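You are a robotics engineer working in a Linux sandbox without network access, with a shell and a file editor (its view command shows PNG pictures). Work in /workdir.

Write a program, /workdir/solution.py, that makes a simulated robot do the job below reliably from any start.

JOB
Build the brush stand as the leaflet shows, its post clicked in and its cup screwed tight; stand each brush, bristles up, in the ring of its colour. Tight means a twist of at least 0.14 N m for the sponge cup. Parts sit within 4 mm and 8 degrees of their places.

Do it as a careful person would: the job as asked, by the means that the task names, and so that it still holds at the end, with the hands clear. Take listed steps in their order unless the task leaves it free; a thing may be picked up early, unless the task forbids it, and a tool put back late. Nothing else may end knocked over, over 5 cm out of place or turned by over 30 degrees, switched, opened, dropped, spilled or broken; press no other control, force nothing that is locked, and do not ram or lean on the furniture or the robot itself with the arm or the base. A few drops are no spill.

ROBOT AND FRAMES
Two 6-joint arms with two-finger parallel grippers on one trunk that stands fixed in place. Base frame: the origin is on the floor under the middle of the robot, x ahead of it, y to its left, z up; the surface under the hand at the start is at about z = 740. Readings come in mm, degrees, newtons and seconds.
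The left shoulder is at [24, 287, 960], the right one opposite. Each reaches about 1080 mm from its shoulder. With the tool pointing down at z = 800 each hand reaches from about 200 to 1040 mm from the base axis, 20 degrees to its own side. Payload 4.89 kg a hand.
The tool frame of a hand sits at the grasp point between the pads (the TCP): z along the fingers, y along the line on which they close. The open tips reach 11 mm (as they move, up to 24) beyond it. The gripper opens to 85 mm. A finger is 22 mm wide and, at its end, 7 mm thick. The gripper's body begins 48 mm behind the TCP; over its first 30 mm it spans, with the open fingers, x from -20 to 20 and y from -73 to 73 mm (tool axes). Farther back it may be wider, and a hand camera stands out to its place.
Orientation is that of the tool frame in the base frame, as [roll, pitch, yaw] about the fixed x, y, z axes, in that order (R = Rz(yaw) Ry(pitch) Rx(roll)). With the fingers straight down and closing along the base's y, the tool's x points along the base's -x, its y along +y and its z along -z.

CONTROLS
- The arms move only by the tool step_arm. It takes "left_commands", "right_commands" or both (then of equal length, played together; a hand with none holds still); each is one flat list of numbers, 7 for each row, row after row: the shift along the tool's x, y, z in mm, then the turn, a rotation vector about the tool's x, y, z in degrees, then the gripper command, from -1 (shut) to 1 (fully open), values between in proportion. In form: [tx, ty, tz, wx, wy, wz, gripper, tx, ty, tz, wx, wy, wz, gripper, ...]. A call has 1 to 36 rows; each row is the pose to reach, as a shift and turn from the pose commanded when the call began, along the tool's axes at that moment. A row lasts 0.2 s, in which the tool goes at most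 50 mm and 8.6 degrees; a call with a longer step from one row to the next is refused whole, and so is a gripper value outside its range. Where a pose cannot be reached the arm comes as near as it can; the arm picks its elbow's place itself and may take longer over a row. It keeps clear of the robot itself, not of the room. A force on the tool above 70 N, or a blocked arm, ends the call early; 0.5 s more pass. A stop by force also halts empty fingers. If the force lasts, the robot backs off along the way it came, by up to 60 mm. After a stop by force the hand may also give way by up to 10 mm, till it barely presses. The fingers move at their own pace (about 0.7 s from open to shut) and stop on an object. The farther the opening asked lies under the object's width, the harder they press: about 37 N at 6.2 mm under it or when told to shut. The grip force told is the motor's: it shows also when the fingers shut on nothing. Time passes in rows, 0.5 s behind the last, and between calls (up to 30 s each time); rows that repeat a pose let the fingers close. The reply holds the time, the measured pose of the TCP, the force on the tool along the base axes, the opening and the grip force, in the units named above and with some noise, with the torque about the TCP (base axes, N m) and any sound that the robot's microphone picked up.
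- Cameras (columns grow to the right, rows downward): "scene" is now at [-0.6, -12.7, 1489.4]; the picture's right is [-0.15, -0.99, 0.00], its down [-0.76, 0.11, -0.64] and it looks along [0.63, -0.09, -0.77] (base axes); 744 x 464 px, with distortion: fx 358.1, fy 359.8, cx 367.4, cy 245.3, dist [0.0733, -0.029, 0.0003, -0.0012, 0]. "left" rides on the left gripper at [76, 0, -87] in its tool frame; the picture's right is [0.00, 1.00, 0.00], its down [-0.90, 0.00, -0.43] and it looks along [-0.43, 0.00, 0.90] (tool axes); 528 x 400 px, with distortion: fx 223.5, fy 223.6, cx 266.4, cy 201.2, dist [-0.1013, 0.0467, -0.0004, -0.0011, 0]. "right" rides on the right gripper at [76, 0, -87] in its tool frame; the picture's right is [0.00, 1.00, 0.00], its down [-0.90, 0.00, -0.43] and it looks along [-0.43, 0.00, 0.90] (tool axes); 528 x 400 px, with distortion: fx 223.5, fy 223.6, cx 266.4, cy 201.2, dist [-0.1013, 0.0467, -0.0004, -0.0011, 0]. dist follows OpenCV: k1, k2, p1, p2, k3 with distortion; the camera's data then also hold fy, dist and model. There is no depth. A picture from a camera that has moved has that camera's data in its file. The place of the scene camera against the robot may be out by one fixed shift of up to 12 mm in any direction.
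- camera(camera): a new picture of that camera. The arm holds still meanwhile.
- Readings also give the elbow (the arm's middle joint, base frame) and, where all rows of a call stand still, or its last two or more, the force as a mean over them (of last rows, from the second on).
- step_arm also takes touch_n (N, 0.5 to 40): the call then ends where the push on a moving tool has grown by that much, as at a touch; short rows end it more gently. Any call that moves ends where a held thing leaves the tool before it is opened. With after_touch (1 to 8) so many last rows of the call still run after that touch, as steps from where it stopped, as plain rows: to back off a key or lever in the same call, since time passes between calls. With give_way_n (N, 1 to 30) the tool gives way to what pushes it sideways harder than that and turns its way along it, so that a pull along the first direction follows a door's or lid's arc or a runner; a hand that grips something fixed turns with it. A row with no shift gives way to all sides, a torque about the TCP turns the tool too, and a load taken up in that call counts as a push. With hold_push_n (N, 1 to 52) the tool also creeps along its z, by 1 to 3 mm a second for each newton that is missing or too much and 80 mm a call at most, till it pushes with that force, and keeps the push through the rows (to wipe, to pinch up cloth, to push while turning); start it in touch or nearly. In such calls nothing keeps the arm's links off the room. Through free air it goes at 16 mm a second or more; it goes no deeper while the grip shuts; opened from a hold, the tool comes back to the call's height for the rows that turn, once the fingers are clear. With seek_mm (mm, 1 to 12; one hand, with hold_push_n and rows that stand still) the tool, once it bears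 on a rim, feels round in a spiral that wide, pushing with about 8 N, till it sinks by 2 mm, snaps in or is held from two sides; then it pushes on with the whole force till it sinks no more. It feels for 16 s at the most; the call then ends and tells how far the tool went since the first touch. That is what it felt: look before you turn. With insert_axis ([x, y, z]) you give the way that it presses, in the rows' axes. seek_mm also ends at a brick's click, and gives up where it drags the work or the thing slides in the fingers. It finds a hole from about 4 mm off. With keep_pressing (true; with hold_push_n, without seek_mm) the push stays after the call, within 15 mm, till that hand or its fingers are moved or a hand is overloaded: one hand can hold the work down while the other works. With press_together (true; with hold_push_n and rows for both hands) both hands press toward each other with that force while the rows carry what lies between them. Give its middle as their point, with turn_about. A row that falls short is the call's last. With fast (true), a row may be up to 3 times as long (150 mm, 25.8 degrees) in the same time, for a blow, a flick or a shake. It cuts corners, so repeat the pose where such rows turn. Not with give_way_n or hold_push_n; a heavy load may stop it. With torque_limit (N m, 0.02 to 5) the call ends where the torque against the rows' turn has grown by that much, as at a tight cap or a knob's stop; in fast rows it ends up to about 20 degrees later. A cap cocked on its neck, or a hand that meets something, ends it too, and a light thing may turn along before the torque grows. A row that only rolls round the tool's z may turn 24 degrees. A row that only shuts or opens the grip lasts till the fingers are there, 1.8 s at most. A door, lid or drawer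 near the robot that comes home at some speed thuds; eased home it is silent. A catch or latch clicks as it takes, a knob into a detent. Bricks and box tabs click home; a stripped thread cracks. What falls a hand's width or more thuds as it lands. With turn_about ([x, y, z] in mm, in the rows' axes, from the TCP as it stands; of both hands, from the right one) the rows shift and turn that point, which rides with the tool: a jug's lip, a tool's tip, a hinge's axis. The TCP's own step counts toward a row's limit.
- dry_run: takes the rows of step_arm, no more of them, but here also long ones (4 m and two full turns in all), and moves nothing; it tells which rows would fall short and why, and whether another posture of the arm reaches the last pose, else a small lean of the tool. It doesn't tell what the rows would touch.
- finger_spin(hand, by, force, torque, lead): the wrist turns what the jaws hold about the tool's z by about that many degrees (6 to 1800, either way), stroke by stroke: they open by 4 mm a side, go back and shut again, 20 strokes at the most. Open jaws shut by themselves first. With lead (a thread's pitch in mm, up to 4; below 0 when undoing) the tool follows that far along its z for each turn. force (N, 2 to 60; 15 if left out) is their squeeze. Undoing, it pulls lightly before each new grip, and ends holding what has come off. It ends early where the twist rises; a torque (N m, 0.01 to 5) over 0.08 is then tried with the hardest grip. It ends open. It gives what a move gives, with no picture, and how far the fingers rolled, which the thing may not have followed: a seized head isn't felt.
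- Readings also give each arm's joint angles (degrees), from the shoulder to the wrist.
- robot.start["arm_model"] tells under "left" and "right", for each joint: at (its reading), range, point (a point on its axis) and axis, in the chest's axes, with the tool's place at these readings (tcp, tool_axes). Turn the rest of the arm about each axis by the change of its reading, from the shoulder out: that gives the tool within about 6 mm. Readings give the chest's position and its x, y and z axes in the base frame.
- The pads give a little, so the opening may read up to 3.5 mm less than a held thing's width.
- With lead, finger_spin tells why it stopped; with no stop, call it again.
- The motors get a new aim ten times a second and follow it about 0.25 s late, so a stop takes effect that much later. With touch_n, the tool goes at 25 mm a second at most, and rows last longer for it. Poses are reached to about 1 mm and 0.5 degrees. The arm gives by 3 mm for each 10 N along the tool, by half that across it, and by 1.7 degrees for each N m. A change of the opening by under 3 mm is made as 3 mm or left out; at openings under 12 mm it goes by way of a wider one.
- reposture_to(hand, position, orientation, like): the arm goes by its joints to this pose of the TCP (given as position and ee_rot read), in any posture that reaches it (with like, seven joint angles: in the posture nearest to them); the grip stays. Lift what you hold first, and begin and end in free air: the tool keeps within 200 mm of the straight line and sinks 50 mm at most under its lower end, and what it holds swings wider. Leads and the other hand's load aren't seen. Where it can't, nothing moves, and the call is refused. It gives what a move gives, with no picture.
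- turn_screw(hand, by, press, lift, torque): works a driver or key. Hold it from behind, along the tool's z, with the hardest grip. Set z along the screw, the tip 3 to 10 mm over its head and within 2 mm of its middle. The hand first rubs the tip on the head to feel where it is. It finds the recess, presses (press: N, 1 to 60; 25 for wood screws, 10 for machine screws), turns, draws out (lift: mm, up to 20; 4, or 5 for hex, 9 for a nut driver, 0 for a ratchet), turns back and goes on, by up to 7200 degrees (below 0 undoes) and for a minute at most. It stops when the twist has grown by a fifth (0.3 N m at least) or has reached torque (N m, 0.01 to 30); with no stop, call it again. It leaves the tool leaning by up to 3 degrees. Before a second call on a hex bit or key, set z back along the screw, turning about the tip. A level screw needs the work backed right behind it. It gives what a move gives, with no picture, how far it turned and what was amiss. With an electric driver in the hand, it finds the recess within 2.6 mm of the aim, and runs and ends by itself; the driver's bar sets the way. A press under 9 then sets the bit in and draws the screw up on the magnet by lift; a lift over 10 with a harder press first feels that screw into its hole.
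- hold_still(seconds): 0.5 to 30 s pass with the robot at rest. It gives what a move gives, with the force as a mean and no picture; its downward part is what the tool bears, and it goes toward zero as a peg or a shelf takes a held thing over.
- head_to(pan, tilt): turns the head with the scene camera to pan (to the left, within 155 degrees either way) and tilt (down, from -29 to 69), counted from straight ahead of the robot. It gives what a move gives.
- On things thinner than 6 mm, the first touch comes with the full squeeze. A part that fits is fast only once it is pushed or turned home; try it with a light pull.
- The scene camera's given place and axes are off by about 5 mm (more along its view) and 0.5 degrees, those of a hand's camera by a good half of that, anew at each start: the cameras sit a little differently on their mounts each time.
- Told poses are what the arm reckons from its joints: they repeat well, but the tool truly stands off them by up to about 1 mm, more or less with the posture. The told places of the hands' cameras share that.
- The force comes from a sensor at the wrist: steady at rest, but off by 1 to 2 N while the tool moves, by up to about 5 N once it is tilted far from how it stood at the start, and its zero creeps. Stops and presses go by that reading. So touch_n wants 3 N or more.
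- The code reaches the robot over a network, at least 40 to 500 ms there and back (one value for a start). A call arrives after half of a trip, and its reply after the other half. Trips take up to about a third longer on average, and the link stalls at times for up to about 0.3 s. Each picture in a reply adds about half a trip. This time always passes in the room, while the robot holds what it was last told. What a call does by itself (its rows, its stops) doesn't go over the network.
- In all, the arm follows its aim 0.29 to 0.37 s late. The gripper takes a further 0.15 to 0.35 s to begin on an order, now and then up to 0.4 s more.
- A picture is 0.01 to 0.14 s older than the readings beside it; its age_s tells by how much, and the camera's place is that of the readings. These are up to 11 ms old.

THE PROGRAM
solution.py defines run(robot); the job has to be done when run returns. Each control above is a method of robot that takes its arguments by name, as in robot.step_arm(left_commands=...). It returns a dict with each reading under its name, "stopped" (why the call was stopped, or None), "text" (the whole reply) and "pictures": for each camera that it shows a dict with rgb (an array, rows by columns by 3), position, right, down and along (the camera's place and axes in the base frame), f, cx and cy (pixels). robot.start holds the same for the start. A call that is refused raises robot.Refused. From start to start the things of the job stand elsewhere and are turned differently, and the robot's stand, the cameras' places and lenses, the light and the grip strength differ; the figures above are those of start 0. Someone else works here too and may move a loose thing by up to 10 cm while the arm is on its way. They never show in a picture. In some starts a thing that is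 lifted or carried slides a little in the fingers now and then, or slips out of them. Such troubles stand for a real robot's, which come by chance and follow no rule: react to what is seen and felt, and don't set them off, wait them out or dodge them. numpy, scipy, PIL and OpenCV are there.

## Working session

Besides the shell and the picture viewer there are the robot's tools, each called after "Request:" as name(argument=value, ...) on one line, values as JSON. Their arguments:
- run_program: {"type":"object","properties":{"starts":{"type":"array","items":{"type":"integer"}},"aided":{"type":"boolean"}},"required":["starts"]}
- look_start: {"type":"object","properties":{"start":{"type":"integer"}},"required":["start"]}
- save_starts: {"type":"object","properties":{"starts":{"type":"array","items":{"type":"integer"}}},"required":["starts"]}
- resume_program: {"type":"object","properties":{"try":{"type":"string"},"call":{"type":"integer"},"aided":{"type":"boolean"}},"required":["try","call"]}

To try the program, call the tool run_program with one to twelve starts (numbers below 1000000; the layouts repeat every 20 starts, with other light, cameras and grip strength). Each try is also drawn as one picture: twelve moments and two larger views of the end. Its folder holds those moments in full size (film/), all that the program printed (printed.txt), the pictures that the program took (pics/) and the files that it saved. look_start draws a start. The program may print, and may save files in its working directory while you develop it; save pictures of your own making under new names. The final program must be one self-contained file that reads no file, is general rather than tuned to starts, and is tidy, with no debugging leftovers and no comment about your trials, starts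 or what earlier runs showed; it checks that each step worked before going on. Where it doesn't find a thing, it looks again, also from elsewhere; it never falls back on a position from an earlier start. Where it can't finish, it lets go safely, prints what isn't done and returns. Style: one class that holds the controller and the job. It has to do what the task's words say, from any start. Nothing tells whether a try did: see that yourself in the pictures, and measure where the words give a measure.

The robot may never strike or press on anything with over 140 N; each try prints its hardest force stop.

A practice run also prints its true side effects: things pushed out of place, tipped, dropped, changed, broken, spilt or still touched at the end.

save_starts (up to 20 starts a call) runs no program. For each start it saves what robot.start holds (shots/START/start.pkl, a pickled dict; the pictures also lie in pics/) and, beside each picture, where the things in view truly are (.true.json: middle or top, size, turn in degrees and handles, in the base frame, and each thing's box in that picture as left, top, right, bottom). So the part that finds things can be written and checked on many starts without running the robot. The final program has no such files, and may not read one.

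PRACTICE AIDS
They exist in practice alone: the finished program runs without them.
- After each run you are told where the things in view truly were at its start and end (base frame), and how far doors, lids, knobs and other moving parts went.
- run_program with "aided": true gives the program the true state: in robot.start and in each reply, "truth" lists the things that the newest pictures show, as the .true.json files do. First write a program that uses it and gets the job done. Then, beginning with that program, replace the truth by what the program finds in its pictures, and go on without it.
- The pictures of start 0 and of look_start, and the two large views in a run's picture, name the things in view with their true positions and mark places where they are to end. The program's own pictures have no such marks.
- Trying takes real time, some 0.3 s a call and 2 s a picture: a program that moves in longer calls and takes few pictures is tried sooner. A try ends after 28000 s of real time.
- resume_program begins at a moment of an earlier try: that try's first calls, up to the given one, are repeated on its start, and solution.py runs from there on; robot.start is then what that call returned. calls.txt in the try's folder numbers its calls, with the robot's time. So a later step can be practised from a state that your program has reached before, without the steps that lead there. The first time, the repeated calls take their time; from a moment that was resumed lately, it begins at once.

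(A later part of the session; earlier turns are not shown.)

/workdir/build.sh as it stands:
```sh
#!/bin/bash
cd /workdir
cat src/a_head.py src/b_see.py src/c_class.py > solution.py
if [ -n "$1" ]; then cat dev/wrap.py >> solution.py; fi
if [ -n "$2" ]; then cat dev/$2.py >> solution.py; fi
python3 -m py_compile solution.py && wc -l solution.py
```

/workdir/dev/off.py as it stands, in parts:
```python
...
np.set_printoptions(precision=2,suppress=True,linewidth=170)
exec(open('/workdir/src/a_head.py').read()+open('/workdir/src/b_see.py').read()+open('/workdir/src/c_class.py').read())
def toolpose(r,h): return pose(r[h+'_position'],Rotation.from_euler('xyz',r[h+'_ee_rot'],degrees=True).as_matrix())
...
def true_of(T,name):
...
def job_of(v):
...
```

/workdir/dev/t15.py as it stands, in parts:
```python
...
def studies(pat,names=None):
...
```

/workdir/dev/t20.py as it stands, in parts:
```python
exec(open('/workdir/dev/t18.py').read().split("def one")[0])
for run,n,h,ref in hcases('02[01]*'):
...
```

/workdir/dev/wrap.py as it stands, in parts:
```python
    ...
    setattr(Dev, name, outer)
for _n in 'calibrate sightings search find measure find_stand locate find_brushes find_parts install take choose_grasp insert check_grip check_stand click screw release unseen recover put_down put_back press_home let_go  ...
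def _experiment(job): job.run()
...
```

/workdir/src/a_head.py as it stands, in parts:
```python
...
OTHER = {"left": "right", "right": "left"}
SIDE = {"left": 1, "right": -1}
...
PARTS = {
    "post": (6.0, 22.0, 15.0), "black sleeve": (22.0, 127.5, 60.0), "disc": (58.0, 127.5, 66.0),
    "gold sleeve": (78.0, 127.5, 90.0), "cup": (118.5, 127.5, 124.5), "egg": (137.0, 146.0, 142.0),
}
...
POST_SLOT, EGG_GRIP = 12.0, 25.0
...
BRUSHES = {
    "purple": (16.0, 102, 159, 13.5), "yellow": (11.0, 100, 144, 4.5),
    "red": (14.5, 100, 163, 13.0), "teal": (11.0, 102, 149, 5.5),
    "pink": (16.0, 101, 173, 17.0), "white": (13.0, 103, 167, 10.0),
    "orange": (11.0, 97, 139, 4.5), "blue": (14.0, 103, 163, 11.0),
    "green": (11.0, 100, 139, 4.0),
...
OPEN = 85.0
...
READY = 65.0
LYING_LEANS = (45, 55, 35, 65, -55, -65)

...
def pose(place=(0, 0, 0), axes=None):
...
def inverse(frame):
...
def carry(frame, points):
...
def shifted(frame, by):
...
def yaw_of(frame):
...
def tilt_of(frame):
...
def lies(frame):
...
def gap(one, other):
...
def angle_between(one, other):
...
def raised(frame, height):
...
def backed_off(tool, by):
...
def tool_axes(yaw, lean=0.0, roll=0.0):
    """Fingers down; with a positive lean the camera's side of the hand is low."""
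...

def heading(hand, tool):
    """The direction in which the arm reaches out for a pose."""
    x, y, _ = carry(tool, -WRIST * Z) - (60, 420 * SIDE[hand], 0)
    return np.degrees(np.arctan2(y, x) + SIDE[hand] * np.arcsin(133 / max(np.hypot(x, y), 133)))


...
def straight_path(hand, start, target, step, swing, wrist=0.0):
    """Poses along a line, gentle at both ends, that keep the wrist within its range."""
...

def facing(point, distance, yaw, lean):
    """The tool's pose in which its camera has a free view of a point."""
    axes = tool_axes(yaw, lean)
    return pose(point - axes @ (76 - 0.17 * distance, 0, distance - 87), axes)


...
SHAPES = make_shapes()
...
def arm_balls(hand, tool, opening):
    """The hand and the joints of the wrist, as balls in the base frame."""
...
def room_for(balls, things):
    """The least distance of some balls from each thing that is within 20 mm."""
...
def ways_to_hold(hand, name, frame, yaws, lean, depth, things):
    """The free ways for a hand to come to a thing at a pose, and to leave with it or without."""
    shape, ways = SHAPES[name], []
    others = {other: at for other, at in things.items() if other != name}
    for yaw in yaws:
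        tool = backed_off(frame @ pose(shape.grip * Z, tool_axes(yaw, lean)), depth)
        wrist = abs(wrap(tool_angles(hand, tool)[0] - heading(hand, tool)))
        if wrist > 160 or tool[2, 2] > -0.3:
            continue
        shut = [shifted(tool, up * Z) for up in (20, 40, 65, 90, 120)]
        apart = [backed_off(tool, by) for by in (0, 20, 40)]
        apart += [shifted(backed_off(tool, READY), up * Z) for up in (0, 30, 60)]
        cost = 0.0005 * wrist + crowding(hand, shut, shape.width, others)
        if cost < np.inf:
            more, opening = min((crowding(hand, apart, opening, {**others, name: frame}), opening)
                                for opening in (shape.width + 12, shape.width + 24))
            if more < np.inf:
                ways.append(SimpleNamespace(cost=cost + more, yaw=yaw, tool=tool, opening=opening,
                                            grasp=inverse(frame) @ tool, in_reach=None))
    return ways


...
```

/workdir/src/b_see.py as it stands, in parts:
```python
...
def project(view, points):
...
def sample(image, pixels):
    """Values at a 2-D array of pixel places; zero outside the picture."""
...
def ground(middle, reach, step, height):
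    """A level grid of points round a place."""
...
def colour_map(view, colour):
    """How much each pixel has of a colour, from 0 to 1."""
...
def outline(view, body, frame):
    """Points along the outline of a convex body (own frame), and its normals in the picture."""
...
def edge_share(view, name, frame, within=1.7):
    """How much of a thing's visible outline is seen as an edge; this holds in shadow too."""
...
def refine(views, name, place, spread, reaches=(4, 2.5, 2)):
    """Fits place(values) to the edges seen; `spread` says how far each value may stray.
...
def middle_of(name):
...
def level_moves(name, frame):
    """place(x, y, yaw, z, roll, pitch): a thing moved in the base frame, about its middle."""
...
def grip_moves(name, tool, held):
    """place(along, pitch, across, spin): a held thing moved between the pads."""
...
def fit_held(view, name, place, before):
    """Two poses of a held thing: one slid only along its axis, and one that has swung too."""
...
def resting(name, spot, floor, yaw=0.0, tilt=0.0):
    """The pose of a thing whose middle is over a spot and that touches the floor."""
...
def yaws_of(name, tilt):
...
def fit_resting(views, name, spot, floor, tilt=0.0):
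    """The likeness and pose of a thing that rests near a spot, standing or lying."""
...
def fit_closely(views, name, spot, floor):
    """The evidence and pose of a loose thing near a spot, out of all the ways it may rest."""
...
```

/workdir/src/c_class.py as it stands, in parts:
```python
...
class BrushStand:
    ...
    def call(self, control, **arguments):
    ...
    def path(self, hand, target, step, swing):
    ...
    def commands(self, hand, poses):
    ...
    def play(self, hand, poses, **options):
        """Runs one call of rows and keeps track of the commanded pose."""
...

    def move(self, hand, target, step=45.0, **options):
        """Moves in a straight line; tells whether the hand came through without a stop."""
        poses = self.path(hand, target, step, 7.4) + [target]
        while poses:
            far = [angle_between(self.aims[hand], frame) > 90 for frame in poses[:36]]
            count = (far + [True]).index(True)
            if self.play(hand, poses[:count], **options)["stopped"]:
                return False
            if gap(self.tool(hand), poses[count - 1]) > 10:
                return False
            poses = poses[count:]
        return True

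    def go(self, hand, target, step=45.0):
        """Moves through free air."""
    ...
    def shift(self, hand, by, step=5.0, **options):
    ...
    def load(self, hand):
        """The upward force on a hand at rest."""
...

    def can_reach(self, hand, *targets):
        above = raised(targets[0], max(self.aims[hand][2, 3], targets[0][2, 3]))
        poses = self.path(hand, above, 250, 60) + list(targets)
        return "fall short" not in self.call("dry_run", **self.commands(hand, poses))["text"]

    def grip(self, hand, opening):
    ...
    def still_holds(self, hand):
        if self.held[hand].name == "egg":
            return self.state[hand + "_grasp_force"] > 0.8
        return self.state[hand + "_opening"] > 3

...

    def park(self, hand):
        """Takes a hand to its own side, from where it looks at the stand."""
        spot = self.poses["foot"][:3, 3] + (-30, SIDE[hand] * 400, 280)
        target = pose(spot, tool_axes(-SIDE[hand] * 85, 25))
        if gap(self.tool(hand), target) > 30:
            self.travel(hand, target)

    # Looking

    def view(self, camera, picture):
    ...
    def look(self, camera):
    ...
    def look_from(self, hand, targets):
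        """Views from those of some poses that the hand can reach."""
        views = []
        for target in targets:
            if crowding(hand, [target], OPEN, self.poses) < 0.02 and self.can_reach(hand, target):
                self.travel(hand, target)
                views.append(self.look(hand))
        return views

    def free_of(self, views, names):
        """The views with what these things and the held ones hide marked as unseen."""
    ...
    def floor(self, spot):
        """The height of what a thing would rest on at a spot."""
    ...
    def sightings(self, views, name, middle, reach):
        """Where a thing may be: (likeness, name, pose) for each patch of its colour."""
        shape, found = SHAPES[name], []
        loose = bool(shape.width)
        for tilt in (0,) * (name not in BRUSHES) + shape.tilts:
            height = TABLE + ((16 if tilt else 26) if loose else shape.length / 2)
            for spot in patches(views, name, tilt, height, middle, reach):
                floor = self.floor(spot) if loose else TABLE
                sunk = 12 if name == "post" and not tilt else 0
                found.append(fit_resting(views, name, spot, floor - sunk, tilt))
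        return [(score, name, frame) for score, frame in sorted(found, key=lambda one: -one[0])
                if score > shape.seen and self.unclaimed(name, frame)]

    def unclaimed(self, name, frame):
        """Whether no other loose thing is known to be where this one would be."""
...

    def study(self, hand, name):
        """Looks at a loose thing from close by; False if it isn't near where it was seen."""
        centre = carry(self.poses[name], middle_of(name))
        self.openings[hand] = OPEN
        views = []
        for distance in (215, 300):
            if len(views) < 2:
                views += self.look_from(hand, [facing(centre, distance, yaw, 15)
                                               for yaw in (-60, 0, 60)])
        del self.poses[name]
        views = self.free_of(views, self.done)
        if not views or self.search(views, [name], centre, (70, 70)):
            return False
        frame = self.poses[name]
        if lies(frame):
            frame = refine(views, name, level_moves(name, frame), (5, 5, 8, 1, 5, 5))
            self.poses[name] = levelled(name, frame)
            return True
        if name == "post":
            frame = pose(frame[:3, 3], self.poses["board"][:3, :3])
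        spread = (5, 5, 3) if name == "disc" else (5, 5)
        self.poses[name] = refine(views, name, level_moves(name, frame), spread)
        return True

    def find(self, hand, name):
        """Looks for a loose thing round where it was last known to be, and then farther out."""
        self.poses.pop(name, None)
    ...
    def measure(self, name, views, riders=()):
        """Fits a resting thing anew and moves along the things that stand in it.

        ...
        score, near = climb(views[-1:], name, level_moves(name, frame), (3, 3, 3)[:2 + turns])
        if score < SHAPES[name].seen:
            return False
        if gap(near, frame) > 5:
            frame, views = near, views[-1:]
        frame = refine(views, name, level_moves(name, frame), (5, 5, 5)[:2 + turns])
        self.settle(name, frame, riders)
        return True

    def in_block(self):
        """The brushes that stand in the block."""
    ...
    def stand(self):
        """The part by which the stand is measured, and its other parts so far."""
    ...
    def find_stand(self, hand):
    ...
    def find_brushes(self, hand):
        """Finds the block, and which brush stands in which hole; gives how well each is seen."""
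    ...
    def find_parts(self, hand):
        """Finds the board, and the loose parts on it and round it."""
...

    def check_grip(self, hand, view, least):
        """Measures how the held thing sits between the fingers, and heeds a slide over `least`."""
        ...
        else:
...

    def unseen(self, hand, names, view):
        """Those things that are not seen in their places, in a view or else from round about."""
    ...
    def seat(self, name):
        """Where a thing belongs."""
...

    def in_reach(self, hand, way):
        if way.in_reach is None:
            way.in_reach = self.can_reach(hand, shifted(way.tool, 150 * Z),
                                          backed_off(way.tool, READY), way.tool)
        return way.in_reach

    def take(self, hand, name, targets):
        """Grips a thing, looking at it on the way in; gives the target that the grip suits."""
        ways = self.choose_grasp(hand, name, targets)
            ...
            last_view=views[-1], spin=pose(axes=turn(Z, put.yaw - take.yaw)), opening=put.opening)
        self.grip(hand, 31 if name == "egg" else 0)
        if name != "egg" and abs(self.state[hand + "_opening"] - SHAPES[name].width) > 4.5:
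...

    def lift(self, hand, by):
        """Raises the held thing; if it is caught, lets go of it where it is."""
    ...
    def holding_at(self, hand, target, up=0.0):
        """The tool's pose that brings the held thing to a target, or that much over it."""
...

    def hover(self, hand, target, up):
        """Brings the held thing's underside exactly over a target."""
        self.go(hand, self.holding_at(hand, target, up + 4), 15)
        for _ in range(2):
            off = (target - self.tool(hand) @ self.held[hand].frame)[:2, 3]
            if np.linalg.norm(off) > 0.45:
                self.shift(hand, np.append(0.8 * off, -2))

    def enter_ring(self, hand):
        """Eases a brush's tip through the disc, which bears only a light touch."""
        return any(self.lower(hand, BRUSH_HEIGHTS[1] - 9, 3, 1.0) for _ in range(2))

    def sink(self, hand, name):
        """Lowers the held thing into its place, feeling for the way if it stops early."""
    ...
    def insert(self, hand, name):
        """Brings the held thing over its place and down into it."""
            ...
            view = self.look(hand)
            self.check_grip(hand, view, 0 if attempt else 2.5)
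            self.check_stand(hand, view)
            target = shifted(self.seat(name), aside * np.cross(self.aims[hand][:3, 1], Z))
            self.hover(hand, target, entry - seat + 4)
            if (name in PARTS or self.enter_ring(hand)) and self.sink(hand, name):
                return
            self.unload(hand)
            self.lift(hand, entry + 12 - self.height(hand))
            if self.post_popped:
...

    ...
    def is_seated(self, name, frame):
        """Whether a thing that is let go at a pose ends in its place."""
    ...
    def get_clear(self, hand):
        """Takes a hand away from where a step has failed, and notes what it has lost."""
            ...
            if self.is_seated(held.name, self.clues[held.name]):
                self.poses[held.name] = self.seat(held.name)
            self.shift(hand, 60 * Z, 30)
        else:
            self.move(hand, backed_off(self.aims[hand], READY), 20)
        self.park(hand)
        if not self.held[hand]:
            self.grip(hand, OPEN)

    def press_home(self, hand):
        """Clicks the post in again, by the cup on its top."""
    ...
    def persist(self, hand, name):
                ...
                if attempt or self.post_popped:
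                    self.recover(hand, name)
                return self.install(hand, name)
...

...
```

```bash
cd /workdir && grep -n -E "^ *[0-9.]+ +!" runs/021_start127/log.txt | head; grep -n -m1 -B25 -A6 "held up" runs/021_start127/log.txt | cut -c1-200; ls runs/021_start127; head -5 runs/021_start127/calls.txt | cut -c1-300
```

```text
727: 552.2    ! take RuntimeError('the right hand was held up')
728: 552.2   ! fetch RuntimeError('the right hand was held up')
729: 552.2  ! install RuntimeError('the right hand was held up')
733: 554.2  ! recover RuntimeError('the right hand was held up')
737: 556.0  ! recover RuntimeError('the right hand was held up')
741: 558.0  ! recover RuntimeError('the right hand was held up')
887: 683.9   ! fetch RuntimeError('there is no free way to take the red')
888: 683.9  ! install RuntimeError('there is no free way to take the red')
988: 762.8   ! fetch RuntimeError('there is no free way to take the red')
989: 762.8  ! install RuntimeError('there is no free way to take the red')
702- 548.1   < release  cpu 0.0
703- 548.1   * view 74 right
704- 548.1   > measure disc ['foot', 'post', 'black sleeve', 'gold sleeve', 'cup', 'egg', 'purple', 'green', 'yellow']
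705- 548.1   < measure True cpu 0.2 
706-            disc [626.3  52.6 808. ] yaw -0.7 tilt 0.0 | err [ 1.3 -0.4  0. ] yaw -1.0 tilt 0 
707-            foot [626.3  52.6 751. ] yaw -0.7 tilt 0.0 | err [1.3 0.6 0. ] yaw -1.0 tilt 0 
708-            post [622.3  52.7 806.5] yaw -0.7 tilt 0.0 | err [ 1.3  0.7 -0.5] yaw -1.0 tilt 0 
709-            black sleeve [622.3  52.7 780. ] yaw -0.7 tilt 0.0 | err [ 1.3 -0.3 -0. ] yaw -15.0 tilt 0 
710-            gold sleeve [622.3  52.7 838. ] yaw -0.7 tilt 0.0 | err [ 1.3 -0.3 -0. ] yaw -15.0 tilt 0 
711-            cup [622.3  52.7 872. ] yaw -0.7 tilt 0.0 | err [ 1.3  0.7 -0. ] yaw 44.0 tilt 0 
712-            egg [622.3  52.7 904. ] yaw -0.7 tilt 0.0 | err [ 1.3 -0.3 -1. ] yaw 9.0 tilt 0 
713-            purple [682.3  52.  825.5] yaw -0.7 tilt 0.0 | err [ 0.3 -0.  -0.5] yaw 31.0 tilt 0 
714-            green [667.8  13.6 815.5] yaw -0.7 tilt 0.0 | err [ 0.8 -0.4 -0.5] yaw 45.0 tilt 0 
715-            yellow [668.7  90.7 818. ] yaw -0.7 tilt 0.0 | err [ 0.7 -0.3 -0. ] yaw -79.0 tilt 0
716- 548.1   > unseen right ['yellow']
717- 548.1     score [('yellow', 0.36)]
718- 548.1   < unseen [] cpu 0.0
719- 548.1  < install  cpu 3.3 yellow [668.7  90.7 818. ] yaw -0.7 tilt 0.0 | err [ 0.7 -0.3 -0. ] yaw -79.0 tilt 0
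720- 548.1  > install right red
721- 548.1   > fetch right red
722- 548.1    > take right red
723- 548.1     > choose_grasp right red
724- 548.1        [(np.float64(0.2), array([-120.,   45.,    0.]), 38.5), (np.float64(0.09), array([-30.7,  45. ,  -0. ]), 38.5)]
725- 548.1     < choose_grasp  cpu 1.9
726- 552.2     . step r [656.7 133.3 965.7] [-75.7  35.    0.2] F [ 0.  -0.3 -0.4] g 38.4 0.1   
727: 552.2    ! take RuntimeError('the right hand was held up')
728- 552.2   ! fetch RuntimeError('the right hand was held up')
729- 552.2  ! install RuntimeError('the right hand was held up')
730- 552.2  > recover right red
731- 553.1   . step r [655.4 134.1 969.1] [-75.7  34.9   0.3] F [ 0.4 -1.  -0.1] g 38.4 0.1   
732- 554.2   . step r [654.1 132.7 980.7] [-75.7  34.8   0.6] F [ 0.6 -0.2 -0.8] g 38.4 0.0   
733- 554.2  ! recover RuntimeError('the right hand was held up')
calls.txt
end.pkl
film
film.png
log.txt
pics
printed.txt
solution.py
v
1 4.8 s step_arm
2 6.1 s step_arm
3 6.2 s dry_run
4 8.3 s step_arm
5 10.0 s step_arm
```

```bash
cd /workdir && cat > /tmp/ed.py <<'EOF'
import sys; sys.path.insert(0,'/workdir/dev')
from ed import Ed
e=Ed('src/c_class.py')
e.method('move','''
    def move(self, hand, target, step=45.0, **options):
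        """Moves in a straight line; tells whether the hand came through without a stop."""
        poses = self.path(hand, target, step, 7.4) + [target]
        while poses:
            far = [angle_between(self.aims[hand], frame) > 90 for frame in poses[:36]]
            count = (far + [True]).index(True)
            stopped = self.play(hand, poses[:count], **options)["stopped"]
            if stopped or gap(self.tool(hand), poses[count - 1]) > 10:
                return False
            poses = poses[count:]
        return True
''')
e.method('travel','''
    def corners(self, hand, stops):
        """A way up, across over some poses and down, as high as the things below require."""
        held, lowest = self.held[hand], max(stop[2, 3] for stop in stops)
        opening = min(OPEN, max(self.openings[hand], self.state[hand + "_opening"]))
        for height in np.arange(lowest, max(lowest + 1, 1150), 20):
            corners = [raised(stop, height) for stop in stops]
            tools = path_through(hand, corners, 20, 10, self.wrist(hand))
            balls = [arm_balls(hand, tool, opening) for tool in tools]
            if held:
                skin = carry(held.frame, SHAPES[held.name].skin)
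                balls += [np.pad(carry(tool, skin), ((0, 0), (0, 1))) for tool in tools]
            if room_for(np.vstack(balls), self.poses).min() > 17:
                break
        return corners + stops[-1:]

    def route(self, hand, target, *beyond):
        """The corners of a way to a pose that the arm can follow, and go on from; else None.

        Where the hand can't swing round as it leans, it is set upright for the way across."""
        start = self.aims[hand]
        for stops in ([start, target], [start, upright(start), upright(target), target]):
            corners = self.corners(hand, stops)
            poses = path_through(hand, [start, *corners, *beyond], 150, 25, self.wrist(hand))
            rows = self.commands(hand, poses[::-(1 + len(poses) // 37)][::-1])
            if "fall short" not in self.call("dry_run", **rows)["text"]:
                return corners
        return None

    def travel(self, hand, target):
        for corner in self.route(hand, target) or self.corners(hand, [self.aims[hand], target]):
            self.go(hand, corner)
''')
e.method('can_reach','')
e.method('path','''
    def wrist(self, hand):
        """About how far the wrist is turned; this tells its two limits apart."""
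        return SIDE[hand] * self.state[hand + "_joint angles"][-1] / 2
''')
e.rep('poses = self.path(hand, target, step, 7.4) + [target]','poses = straight_path(hand, self.aims[hand], target, step, 7.4, self.wrist(hand)) + [target]')
e.rep('return self.state[hand + "_grasp_force"] > 0.8','return self.state[hand + "_grasp_force"] > 2')
e.rep('self.grip(hand, 31 if name == "egg" else 0)','self.grip(hand, EGG_GRIP if name == "egg" else 0)')
e.method('park','''
    def park(self, hand):
        """Takes a hand to its own side, from where it looks at the stand."""
        spot = self.poses["foot"][:3, 3] + PARKING[hand]
        target = pose(spot, tool_axes(-SIDE[hand] * 85, 25))
        if gap(self.tool(hand), target) > 30:
            self.travel(hand, target)
''')
e.rep('and self.can_reach(hand, target):','and self.route(hand, target):')
e.rep('''                sunk = 12 if name == "post" and not tilt else 0
                found.append(fit_resting(views, name, spot, floor - sunk, tilt))''','''                found.append(fit_resting(views, name, spot, floor, tilt))''')
e.method('study','''
    def study(self, hand, name):
        """Looks at a loose thing from close by; False if it isn't near where it was seen."""
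        centre = carry(self.poses[name], middle_of(name))
        self.openings[hand] = OPEN
        views = []
        for distance, lean in ((215, 28), (215, 15), (300, 15)):
            if len(views) < 2:
                views += self.look_from(hand, [facing(centre, distance, yaw, lean)
                                               for yaw in (-60, 0, 60)])
        del self.poses[name]
        return bool(views) and self.pin_down(name, self.free_of(views, self.done), centre)

    def pin_down(self, name, views, centre):
        """Finds a loose thing exactly in close views of a spot; tells whether it is there."""
        for _, _, frame in self.sightings(views, name, centre, (70, 70))[:1]:
            centre = carry(frame, middle_of(name))
        score, frame = fit_closely(views, name, centre, self.floor(centre))
        if score < 0.55 or not self.unclaimed(name, frame):
            return False
        if name == "post" and not lies(frame):
            frame = pose(frame[:3, 3], self.poses["board"][:3, :3])
            frame = refine(views, name, level_moves(name, frame), (5, 5))
        self.poses[name] = frame
        return True
''')
e.rep('''        if score < SHAPES[name].seen:
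            return False
        if gap(near, frame) > 5:
            frame, views = near, views[-1:]
''','''        if score < SHAPES[name].seen:
            if edge_share(views[-1], name, frame) < 0.35:
                return False
        elif gap(near, frame) > 5:
            frame, views = near, views[-1:]
''')
e.method('check_grip','''
    def check_grip(self, hand, view, in_doubt):
        """Measures how the held thing sits between the fingers; a small slide counts if in doubt."""
        held, tool = self.held[hand], self.tool(hand)
        slid, swung = fit_held(view, held.name, grip_moves(held.name, tool, held.frame),
                               (held.last_view, held.origin))
        if in_doubt or gap(slid, swung) > 7:
            held.frame = inverse(tool) @ swung
        elif gap(slid, tool @ held.frame) > 2.5:
            held.frame = inverse(tool) @ slid
''')
e.rep('self.check_grip(hand, view, 0 if attempt else 2.5)','self.check_grip(hand, view, attempt > 0)')
e.method('in_reach','''
    def in_reach(self, hand, way):
        if way.in_reach is None:
            ready = backed_off(way.tool, READY)
            way.in_reach = bool(self.route(hand, ready, way.tool, shifted(way.tool, 150 * Z),
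                                           shifted(ready, 120 * Z)))
        return way.in_reach
''')
e.save()
e=Ed('src/a_head.py')
e.rep('''def facing(point''','''def path_through(hand, corners, step, swing, wrist):
    return [tool for start, end in zip(corners, corners[1:])
            for tool in straight_path(hand, start, end, step, swing, wrist * (start is corners[0]))]


def facing(point''')
e.rep('''def heading(hand''','''def upright(tool):
    return pose(tool[:3, 3], tool_axes(yaw_of(tool)))


def heading(hand''')
e.rep('''LYING_LEANS =''','''PARKING = {"left": (-100, 560, 280), "right": (-30, -400, 280)}
LYING_LEANS =''')
e.save()
EOF
python3 /tmp/ed.py && grep -n "path(\|can_reach" src/c_class.py
```

```text
63:        poses = straight_path(hand, self.aims[hand], target, step, 7.4, self.wrist(hand)) + [target]
```

```bash
cd /workdir && cat > /tmp/ed.py <<'EOF'
import sys; sys.path.insert(0,'/workdir/dev')
from ed import Ed
e=Ed('src/a_head.py')
e.rep('wrist * (start is corners[0]))]','wrist)]')
e.save()
e=Ed('src/c_class.py')
e.method('hover','''
    def hover(self, hand, target, up):
        """Brings the held thing's underside exactly over a target; False if it meets something."""
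        self.go(hand, self.holding_at(hand, target, up + 16), 15)
        if not any(self.move(hand, self.holding_at(hand, target, up + 4), 1.0, touch_n=3)
                   for _ in range(2)):
            return False
        for _ in range(2):
            off = (target - self.tool(hand) @ self.held[hand].frame)[:2, 3]
            if np.linalg.norm(off) > 0.45:
                self.shift(hand, np.append(0.8 * off, -2))
        return True
''')
e.rep('''            self.hover(hand, target, entry - seat + 4)
            if (name in PARTS or self.enter_ring(hand)) and self.sink(hand, name):
                return
''','''            if (self.hover(hand, target, entry - seat + 4)
                    and (name in PARTS or self.enter_ring(hand)) and self.sink(hand, name)):
                return
''')
e.rep('self.lift(hand, entry + 12 - self.height(hand))','self.lift(hand, entry + 25 - self.height(hand))')
e.rep('''                self.poses[held.name] = self.seat(held.name)
''','''                self.poses[held.name] = self.seat(held.name)
            elif gap(self.clues[held.name], held.origin) < 25:
                self.poses[held.name] = held.origin
''')
e.method('recover','''
    def recover(self, hand, name, in_doubt):
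        """Gets the hand clear after a step has failed, and looks at everything anew."""
        self.get_clear(hand)
        self.find_stand(OTHER[hand])
        if self.post_popped and "cup" in self.done:
            self.press_home(OTHER[hand])
        self.park(OTHER[hand])
        if self.held[hand] or name in self.poses and self.is_seated(name, self.poses[name]):
            return
        if name in PARTS:
            self.find_parts(hand)
            return
        in_doubt = in_doubt or name not in self.in_block()
        if self.find_brushes(hand)[name] < 0.3 and in_doubt:
            hole = self.poses[name]
            if not self.find(hand, name):
                self.poses[name] = hole
''')
e.rep('self.recover(hand, name)','self.recover(hand, name, attempt > 2)')
e.rep('''                self.park(hand)
            missing = self.unseen("right", ["egg", *BRUSHES], self.look("left"))
''','''                self.park(hand)
            missing = self.unseen("right", ["egg", *BRUSHES], self.look("right"))
''')
e.save()
e=Ed('src/b_see.py')
e.func('patches','''
def from_above(views, colour, grid):
    """The share of a colour at some points, over all the views that show them."""
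    pixels = [project(view, grid) for view in views]
    seen = sum(sample(view.seen, at) for view, at in zip(views, pixels))
    share = sum(sample(colour_map(view, colour) * view.seen, at) for view, at in zip(views, pixels))
    return (share / (seen + 0.3)).astype(np.float32)


def stands_out(share, corners):
    """For each place, how much more of a colour lies within an outline than round it."""
    half = int(abs(corners).max()) + 7
    inside = np.zeros((2 * half + 1,) * 2, np.float32)
    cv2.fillConvexPoly(inside, cv2.convexHull((corners + half).round().astype(np.int32)), 1)
    band = cv2.dilate(inside, cv2.getStructuringElement(cv2.MORPH_ELLIPSE, (11, 11))) - inside
    return cv2.filter2D(share, -1, inside / inside.sum() - band / band.sum(),
                        borderType=cv2.BORDER_CONSTANT)


def patches(views, name, tilt, height, middle, reach):
    """Spots where the pictures, seen from above, agree on a thing's colours and outline."""
    pieces = SHAPES[name].pieces[:3 if name in BRUSHES else 1]
    width = np.ptp(pieces[0].points, axis=0)[:2].min()
    step, merit = max(2.0, width / 35), 0.0
    grid = ground(middle, reach, step, height)
    shares = [from_above(views, one.colour, grid) for one in pieces]
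    for yaw in yaws_of(name, tilt):
        frame = resting(name, np.zeros(2), 0, yaw, tilt)
        merit = np.maximum(merit, np.mean([stands_out(share, carry(frame, one.points)[:, 1::-1] / step)
                                           for one, share in zip(pieces, shares)], 0))
    window = np.ones((2 * int(max(width, 30) / step / 2) + 1,) * 2, np.uint8)
    peaks = np.argwhere((merit == cv2.dilate(merit, window)) & (merit > max(0.12, merit.max() / 3)))
    return [grid[i, j] for i, j in sorted(peaks, key=lambda at: -merit[at[0], at[1]])[:4]]
''')
e.save()
EOF
python3 /tmp/ed.py && sed -i 's/let_go study fetch/let_go study pin_down fetch/' dev/wrap.py && ./build.sh dev && cat > dev/t21.py <<'EOF'
exec(open('/workdir/dev/t15.py').read().split("if __name__")[0])
def one(c):
    run,name,ns=c
    V=[load(run,n) for n in ns]; j=job_of(V[-1]); t0=time.process_time()
    T0=j.poses.pop(name); centre=carry(T0,middle_of(name))
    V=j.free_of(V,j.done); sc=[]
    global fit_closely
    f0=fit_closely
    def spy(*a):
        r=f0(*a); sc.append(r); return r
    fit_closely=spy
    ok=j.pin_down(name,V,centre); fit_closely=f0
    t=next((x for v in V[::-1] for x in [true_of(list(v.d['truth'].values()),name)] if x),None)
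    F=j.poses.get(name,sc[0][1]); err=carry(F,middle_of(name)+4*X*(name=='disc'))-t['centre'] if t else np.full(3,np.nan)
    return name,run[9:],ok,sc[0][0],err,tilt_of(F),t and t['tilt'],time.process_time()-t0
from multiprocessing import Pool
with Pool(2) as p: R=p.map(one,list(studies(sys.argv[1])))
for name in list(PARTS)+list(BRUSHES):
    X_=[x for x in R if x[0]==name]
    if not X_: continue
    print(name,len(X_),'score',np.percentile([x[3] for x in X_],(0,20,50,100)),'err',np.nanmean([x[4] for x in X_],0),np.nanstd([x[4] for x in X_],0),'cpu %.1f'%max(x[7] for x in X_))
    for x in X_:
        if not x[2] or x[3]<.7 or not np.linalg.norm(x[4])<3 or x[6]>10: print('    ',x[1],x[2],'%.2f'%x[3],x[4],'%.0f'%x[5],x[6])
EOF
time python3 dev/t21.py '02[01]*'
```

```text
1654 solution.py
post 25 score [0.93 1.02 1.1  1.25] err [-0.05 -0.4  -0.5 ] [0.81 0.67 0.  ] cpu 1.8
black sleeve 19 score [1.36 1.5  1.67 1.74] err [-0.36  0.06 -0.04] [0.92 0.72 0.16] cpu 0.8
     113 True 1.60 [ 0.81 -0.26 -0.72] 90 90
disc 20 score [1.05 1.35 1.45 1.5 ] err [-0.41 -0.04  0.  ] [0.92 0.72 0.  ] cpu 3.0
gold sleeve 26 score [0.   0.75 1.11 1.29] err [-13.02 -44.91  -7.58] [ 29.96 105.11  16.34] cpu 0.7
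     107 False 0.00 [ -1.09   0.53 -13.5 ] 0 0
     107 True 0.56 [ -86.51 -296.33  -42.  ] 0 0
     107 False 0.43 [ -81.62 -285.4   -42.  ] 0 0
     107 False 0.30 [ -80.62 -291.25  -48.82] 90 0
     107 False 0.26 [ -84.2  -292.57  -48.43] 91 0
     109 True 1.28 [ 0.97  0.55 -0.8 ] 90 90
     109 True 1.24 [ 0.34  0.79 -0.52] 90 90
     129 True 1.13 [ 0.79 -1.13 -0.63] 90 90
     129 True 1.28 [ 0.04 -0.95 -0.44] 90 90
cup 23 score [1.01 1.12 1.17 1.29] err [-0.16 -0.14  0.4 ] [1.1  0.85 0.27] cpu 0.7
     121 True 1.03 [-1.79 -0.43 -0.07] 67 69
     124 True 1.13 [ 0.94  0.2  -0.36] 70 68
     124 True 1.14 [ 1.04  0.25 -0.39] 70 68
egg 23 score [1.31 1.48 1.63 1.69] err [-0.14 -0.42  0.06] [0.98 0.93 0.23] cpu 1.5
     110 True 1.41 [-0.22 -1.26  0.17] 114 113
     110 True 1.37 [-2.02 -1.76  0.01] 95 98
     117 True 1.31 [-0.66 -0.46  0.41] 98 98
     117 True 1.47 [-1.1  -2.78 -0.18] 94 98
     130 True 1.39 [ 0.74 -0.75  1.05] 112 113
red 6 score [-0.02  0.08  0.1   0.43] err [-67.63 -18.03 -43.42] [35.23 70.32  0.83] cpu 1.8
     127 False -0.02 [-69.66  40.64 -42.6 ] 87 0
     127 False 0.43 [-127.27 -101.38  -43.24] 89 0
     127 False 0.14 [ -66.93 -131.11  -42.31] 88 0
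     127 False 0.08 [-26.47  22.43 -43.57] 80 0
     127 False 0.11 [-26.15  22.71 -44.01] 81 0
     127 False 0.10 [-89.3   38.52 -44.79] 82 0
real	1m20.712s
user	2m35.428s
sys	0m1.765s
```

```bash
cd /workdir && sed -i 's/if score < 0.55 or not/if score < 0.7 or not/' src/c_class.py && ./build.sh dev
```

```text
1654 solution.py
```

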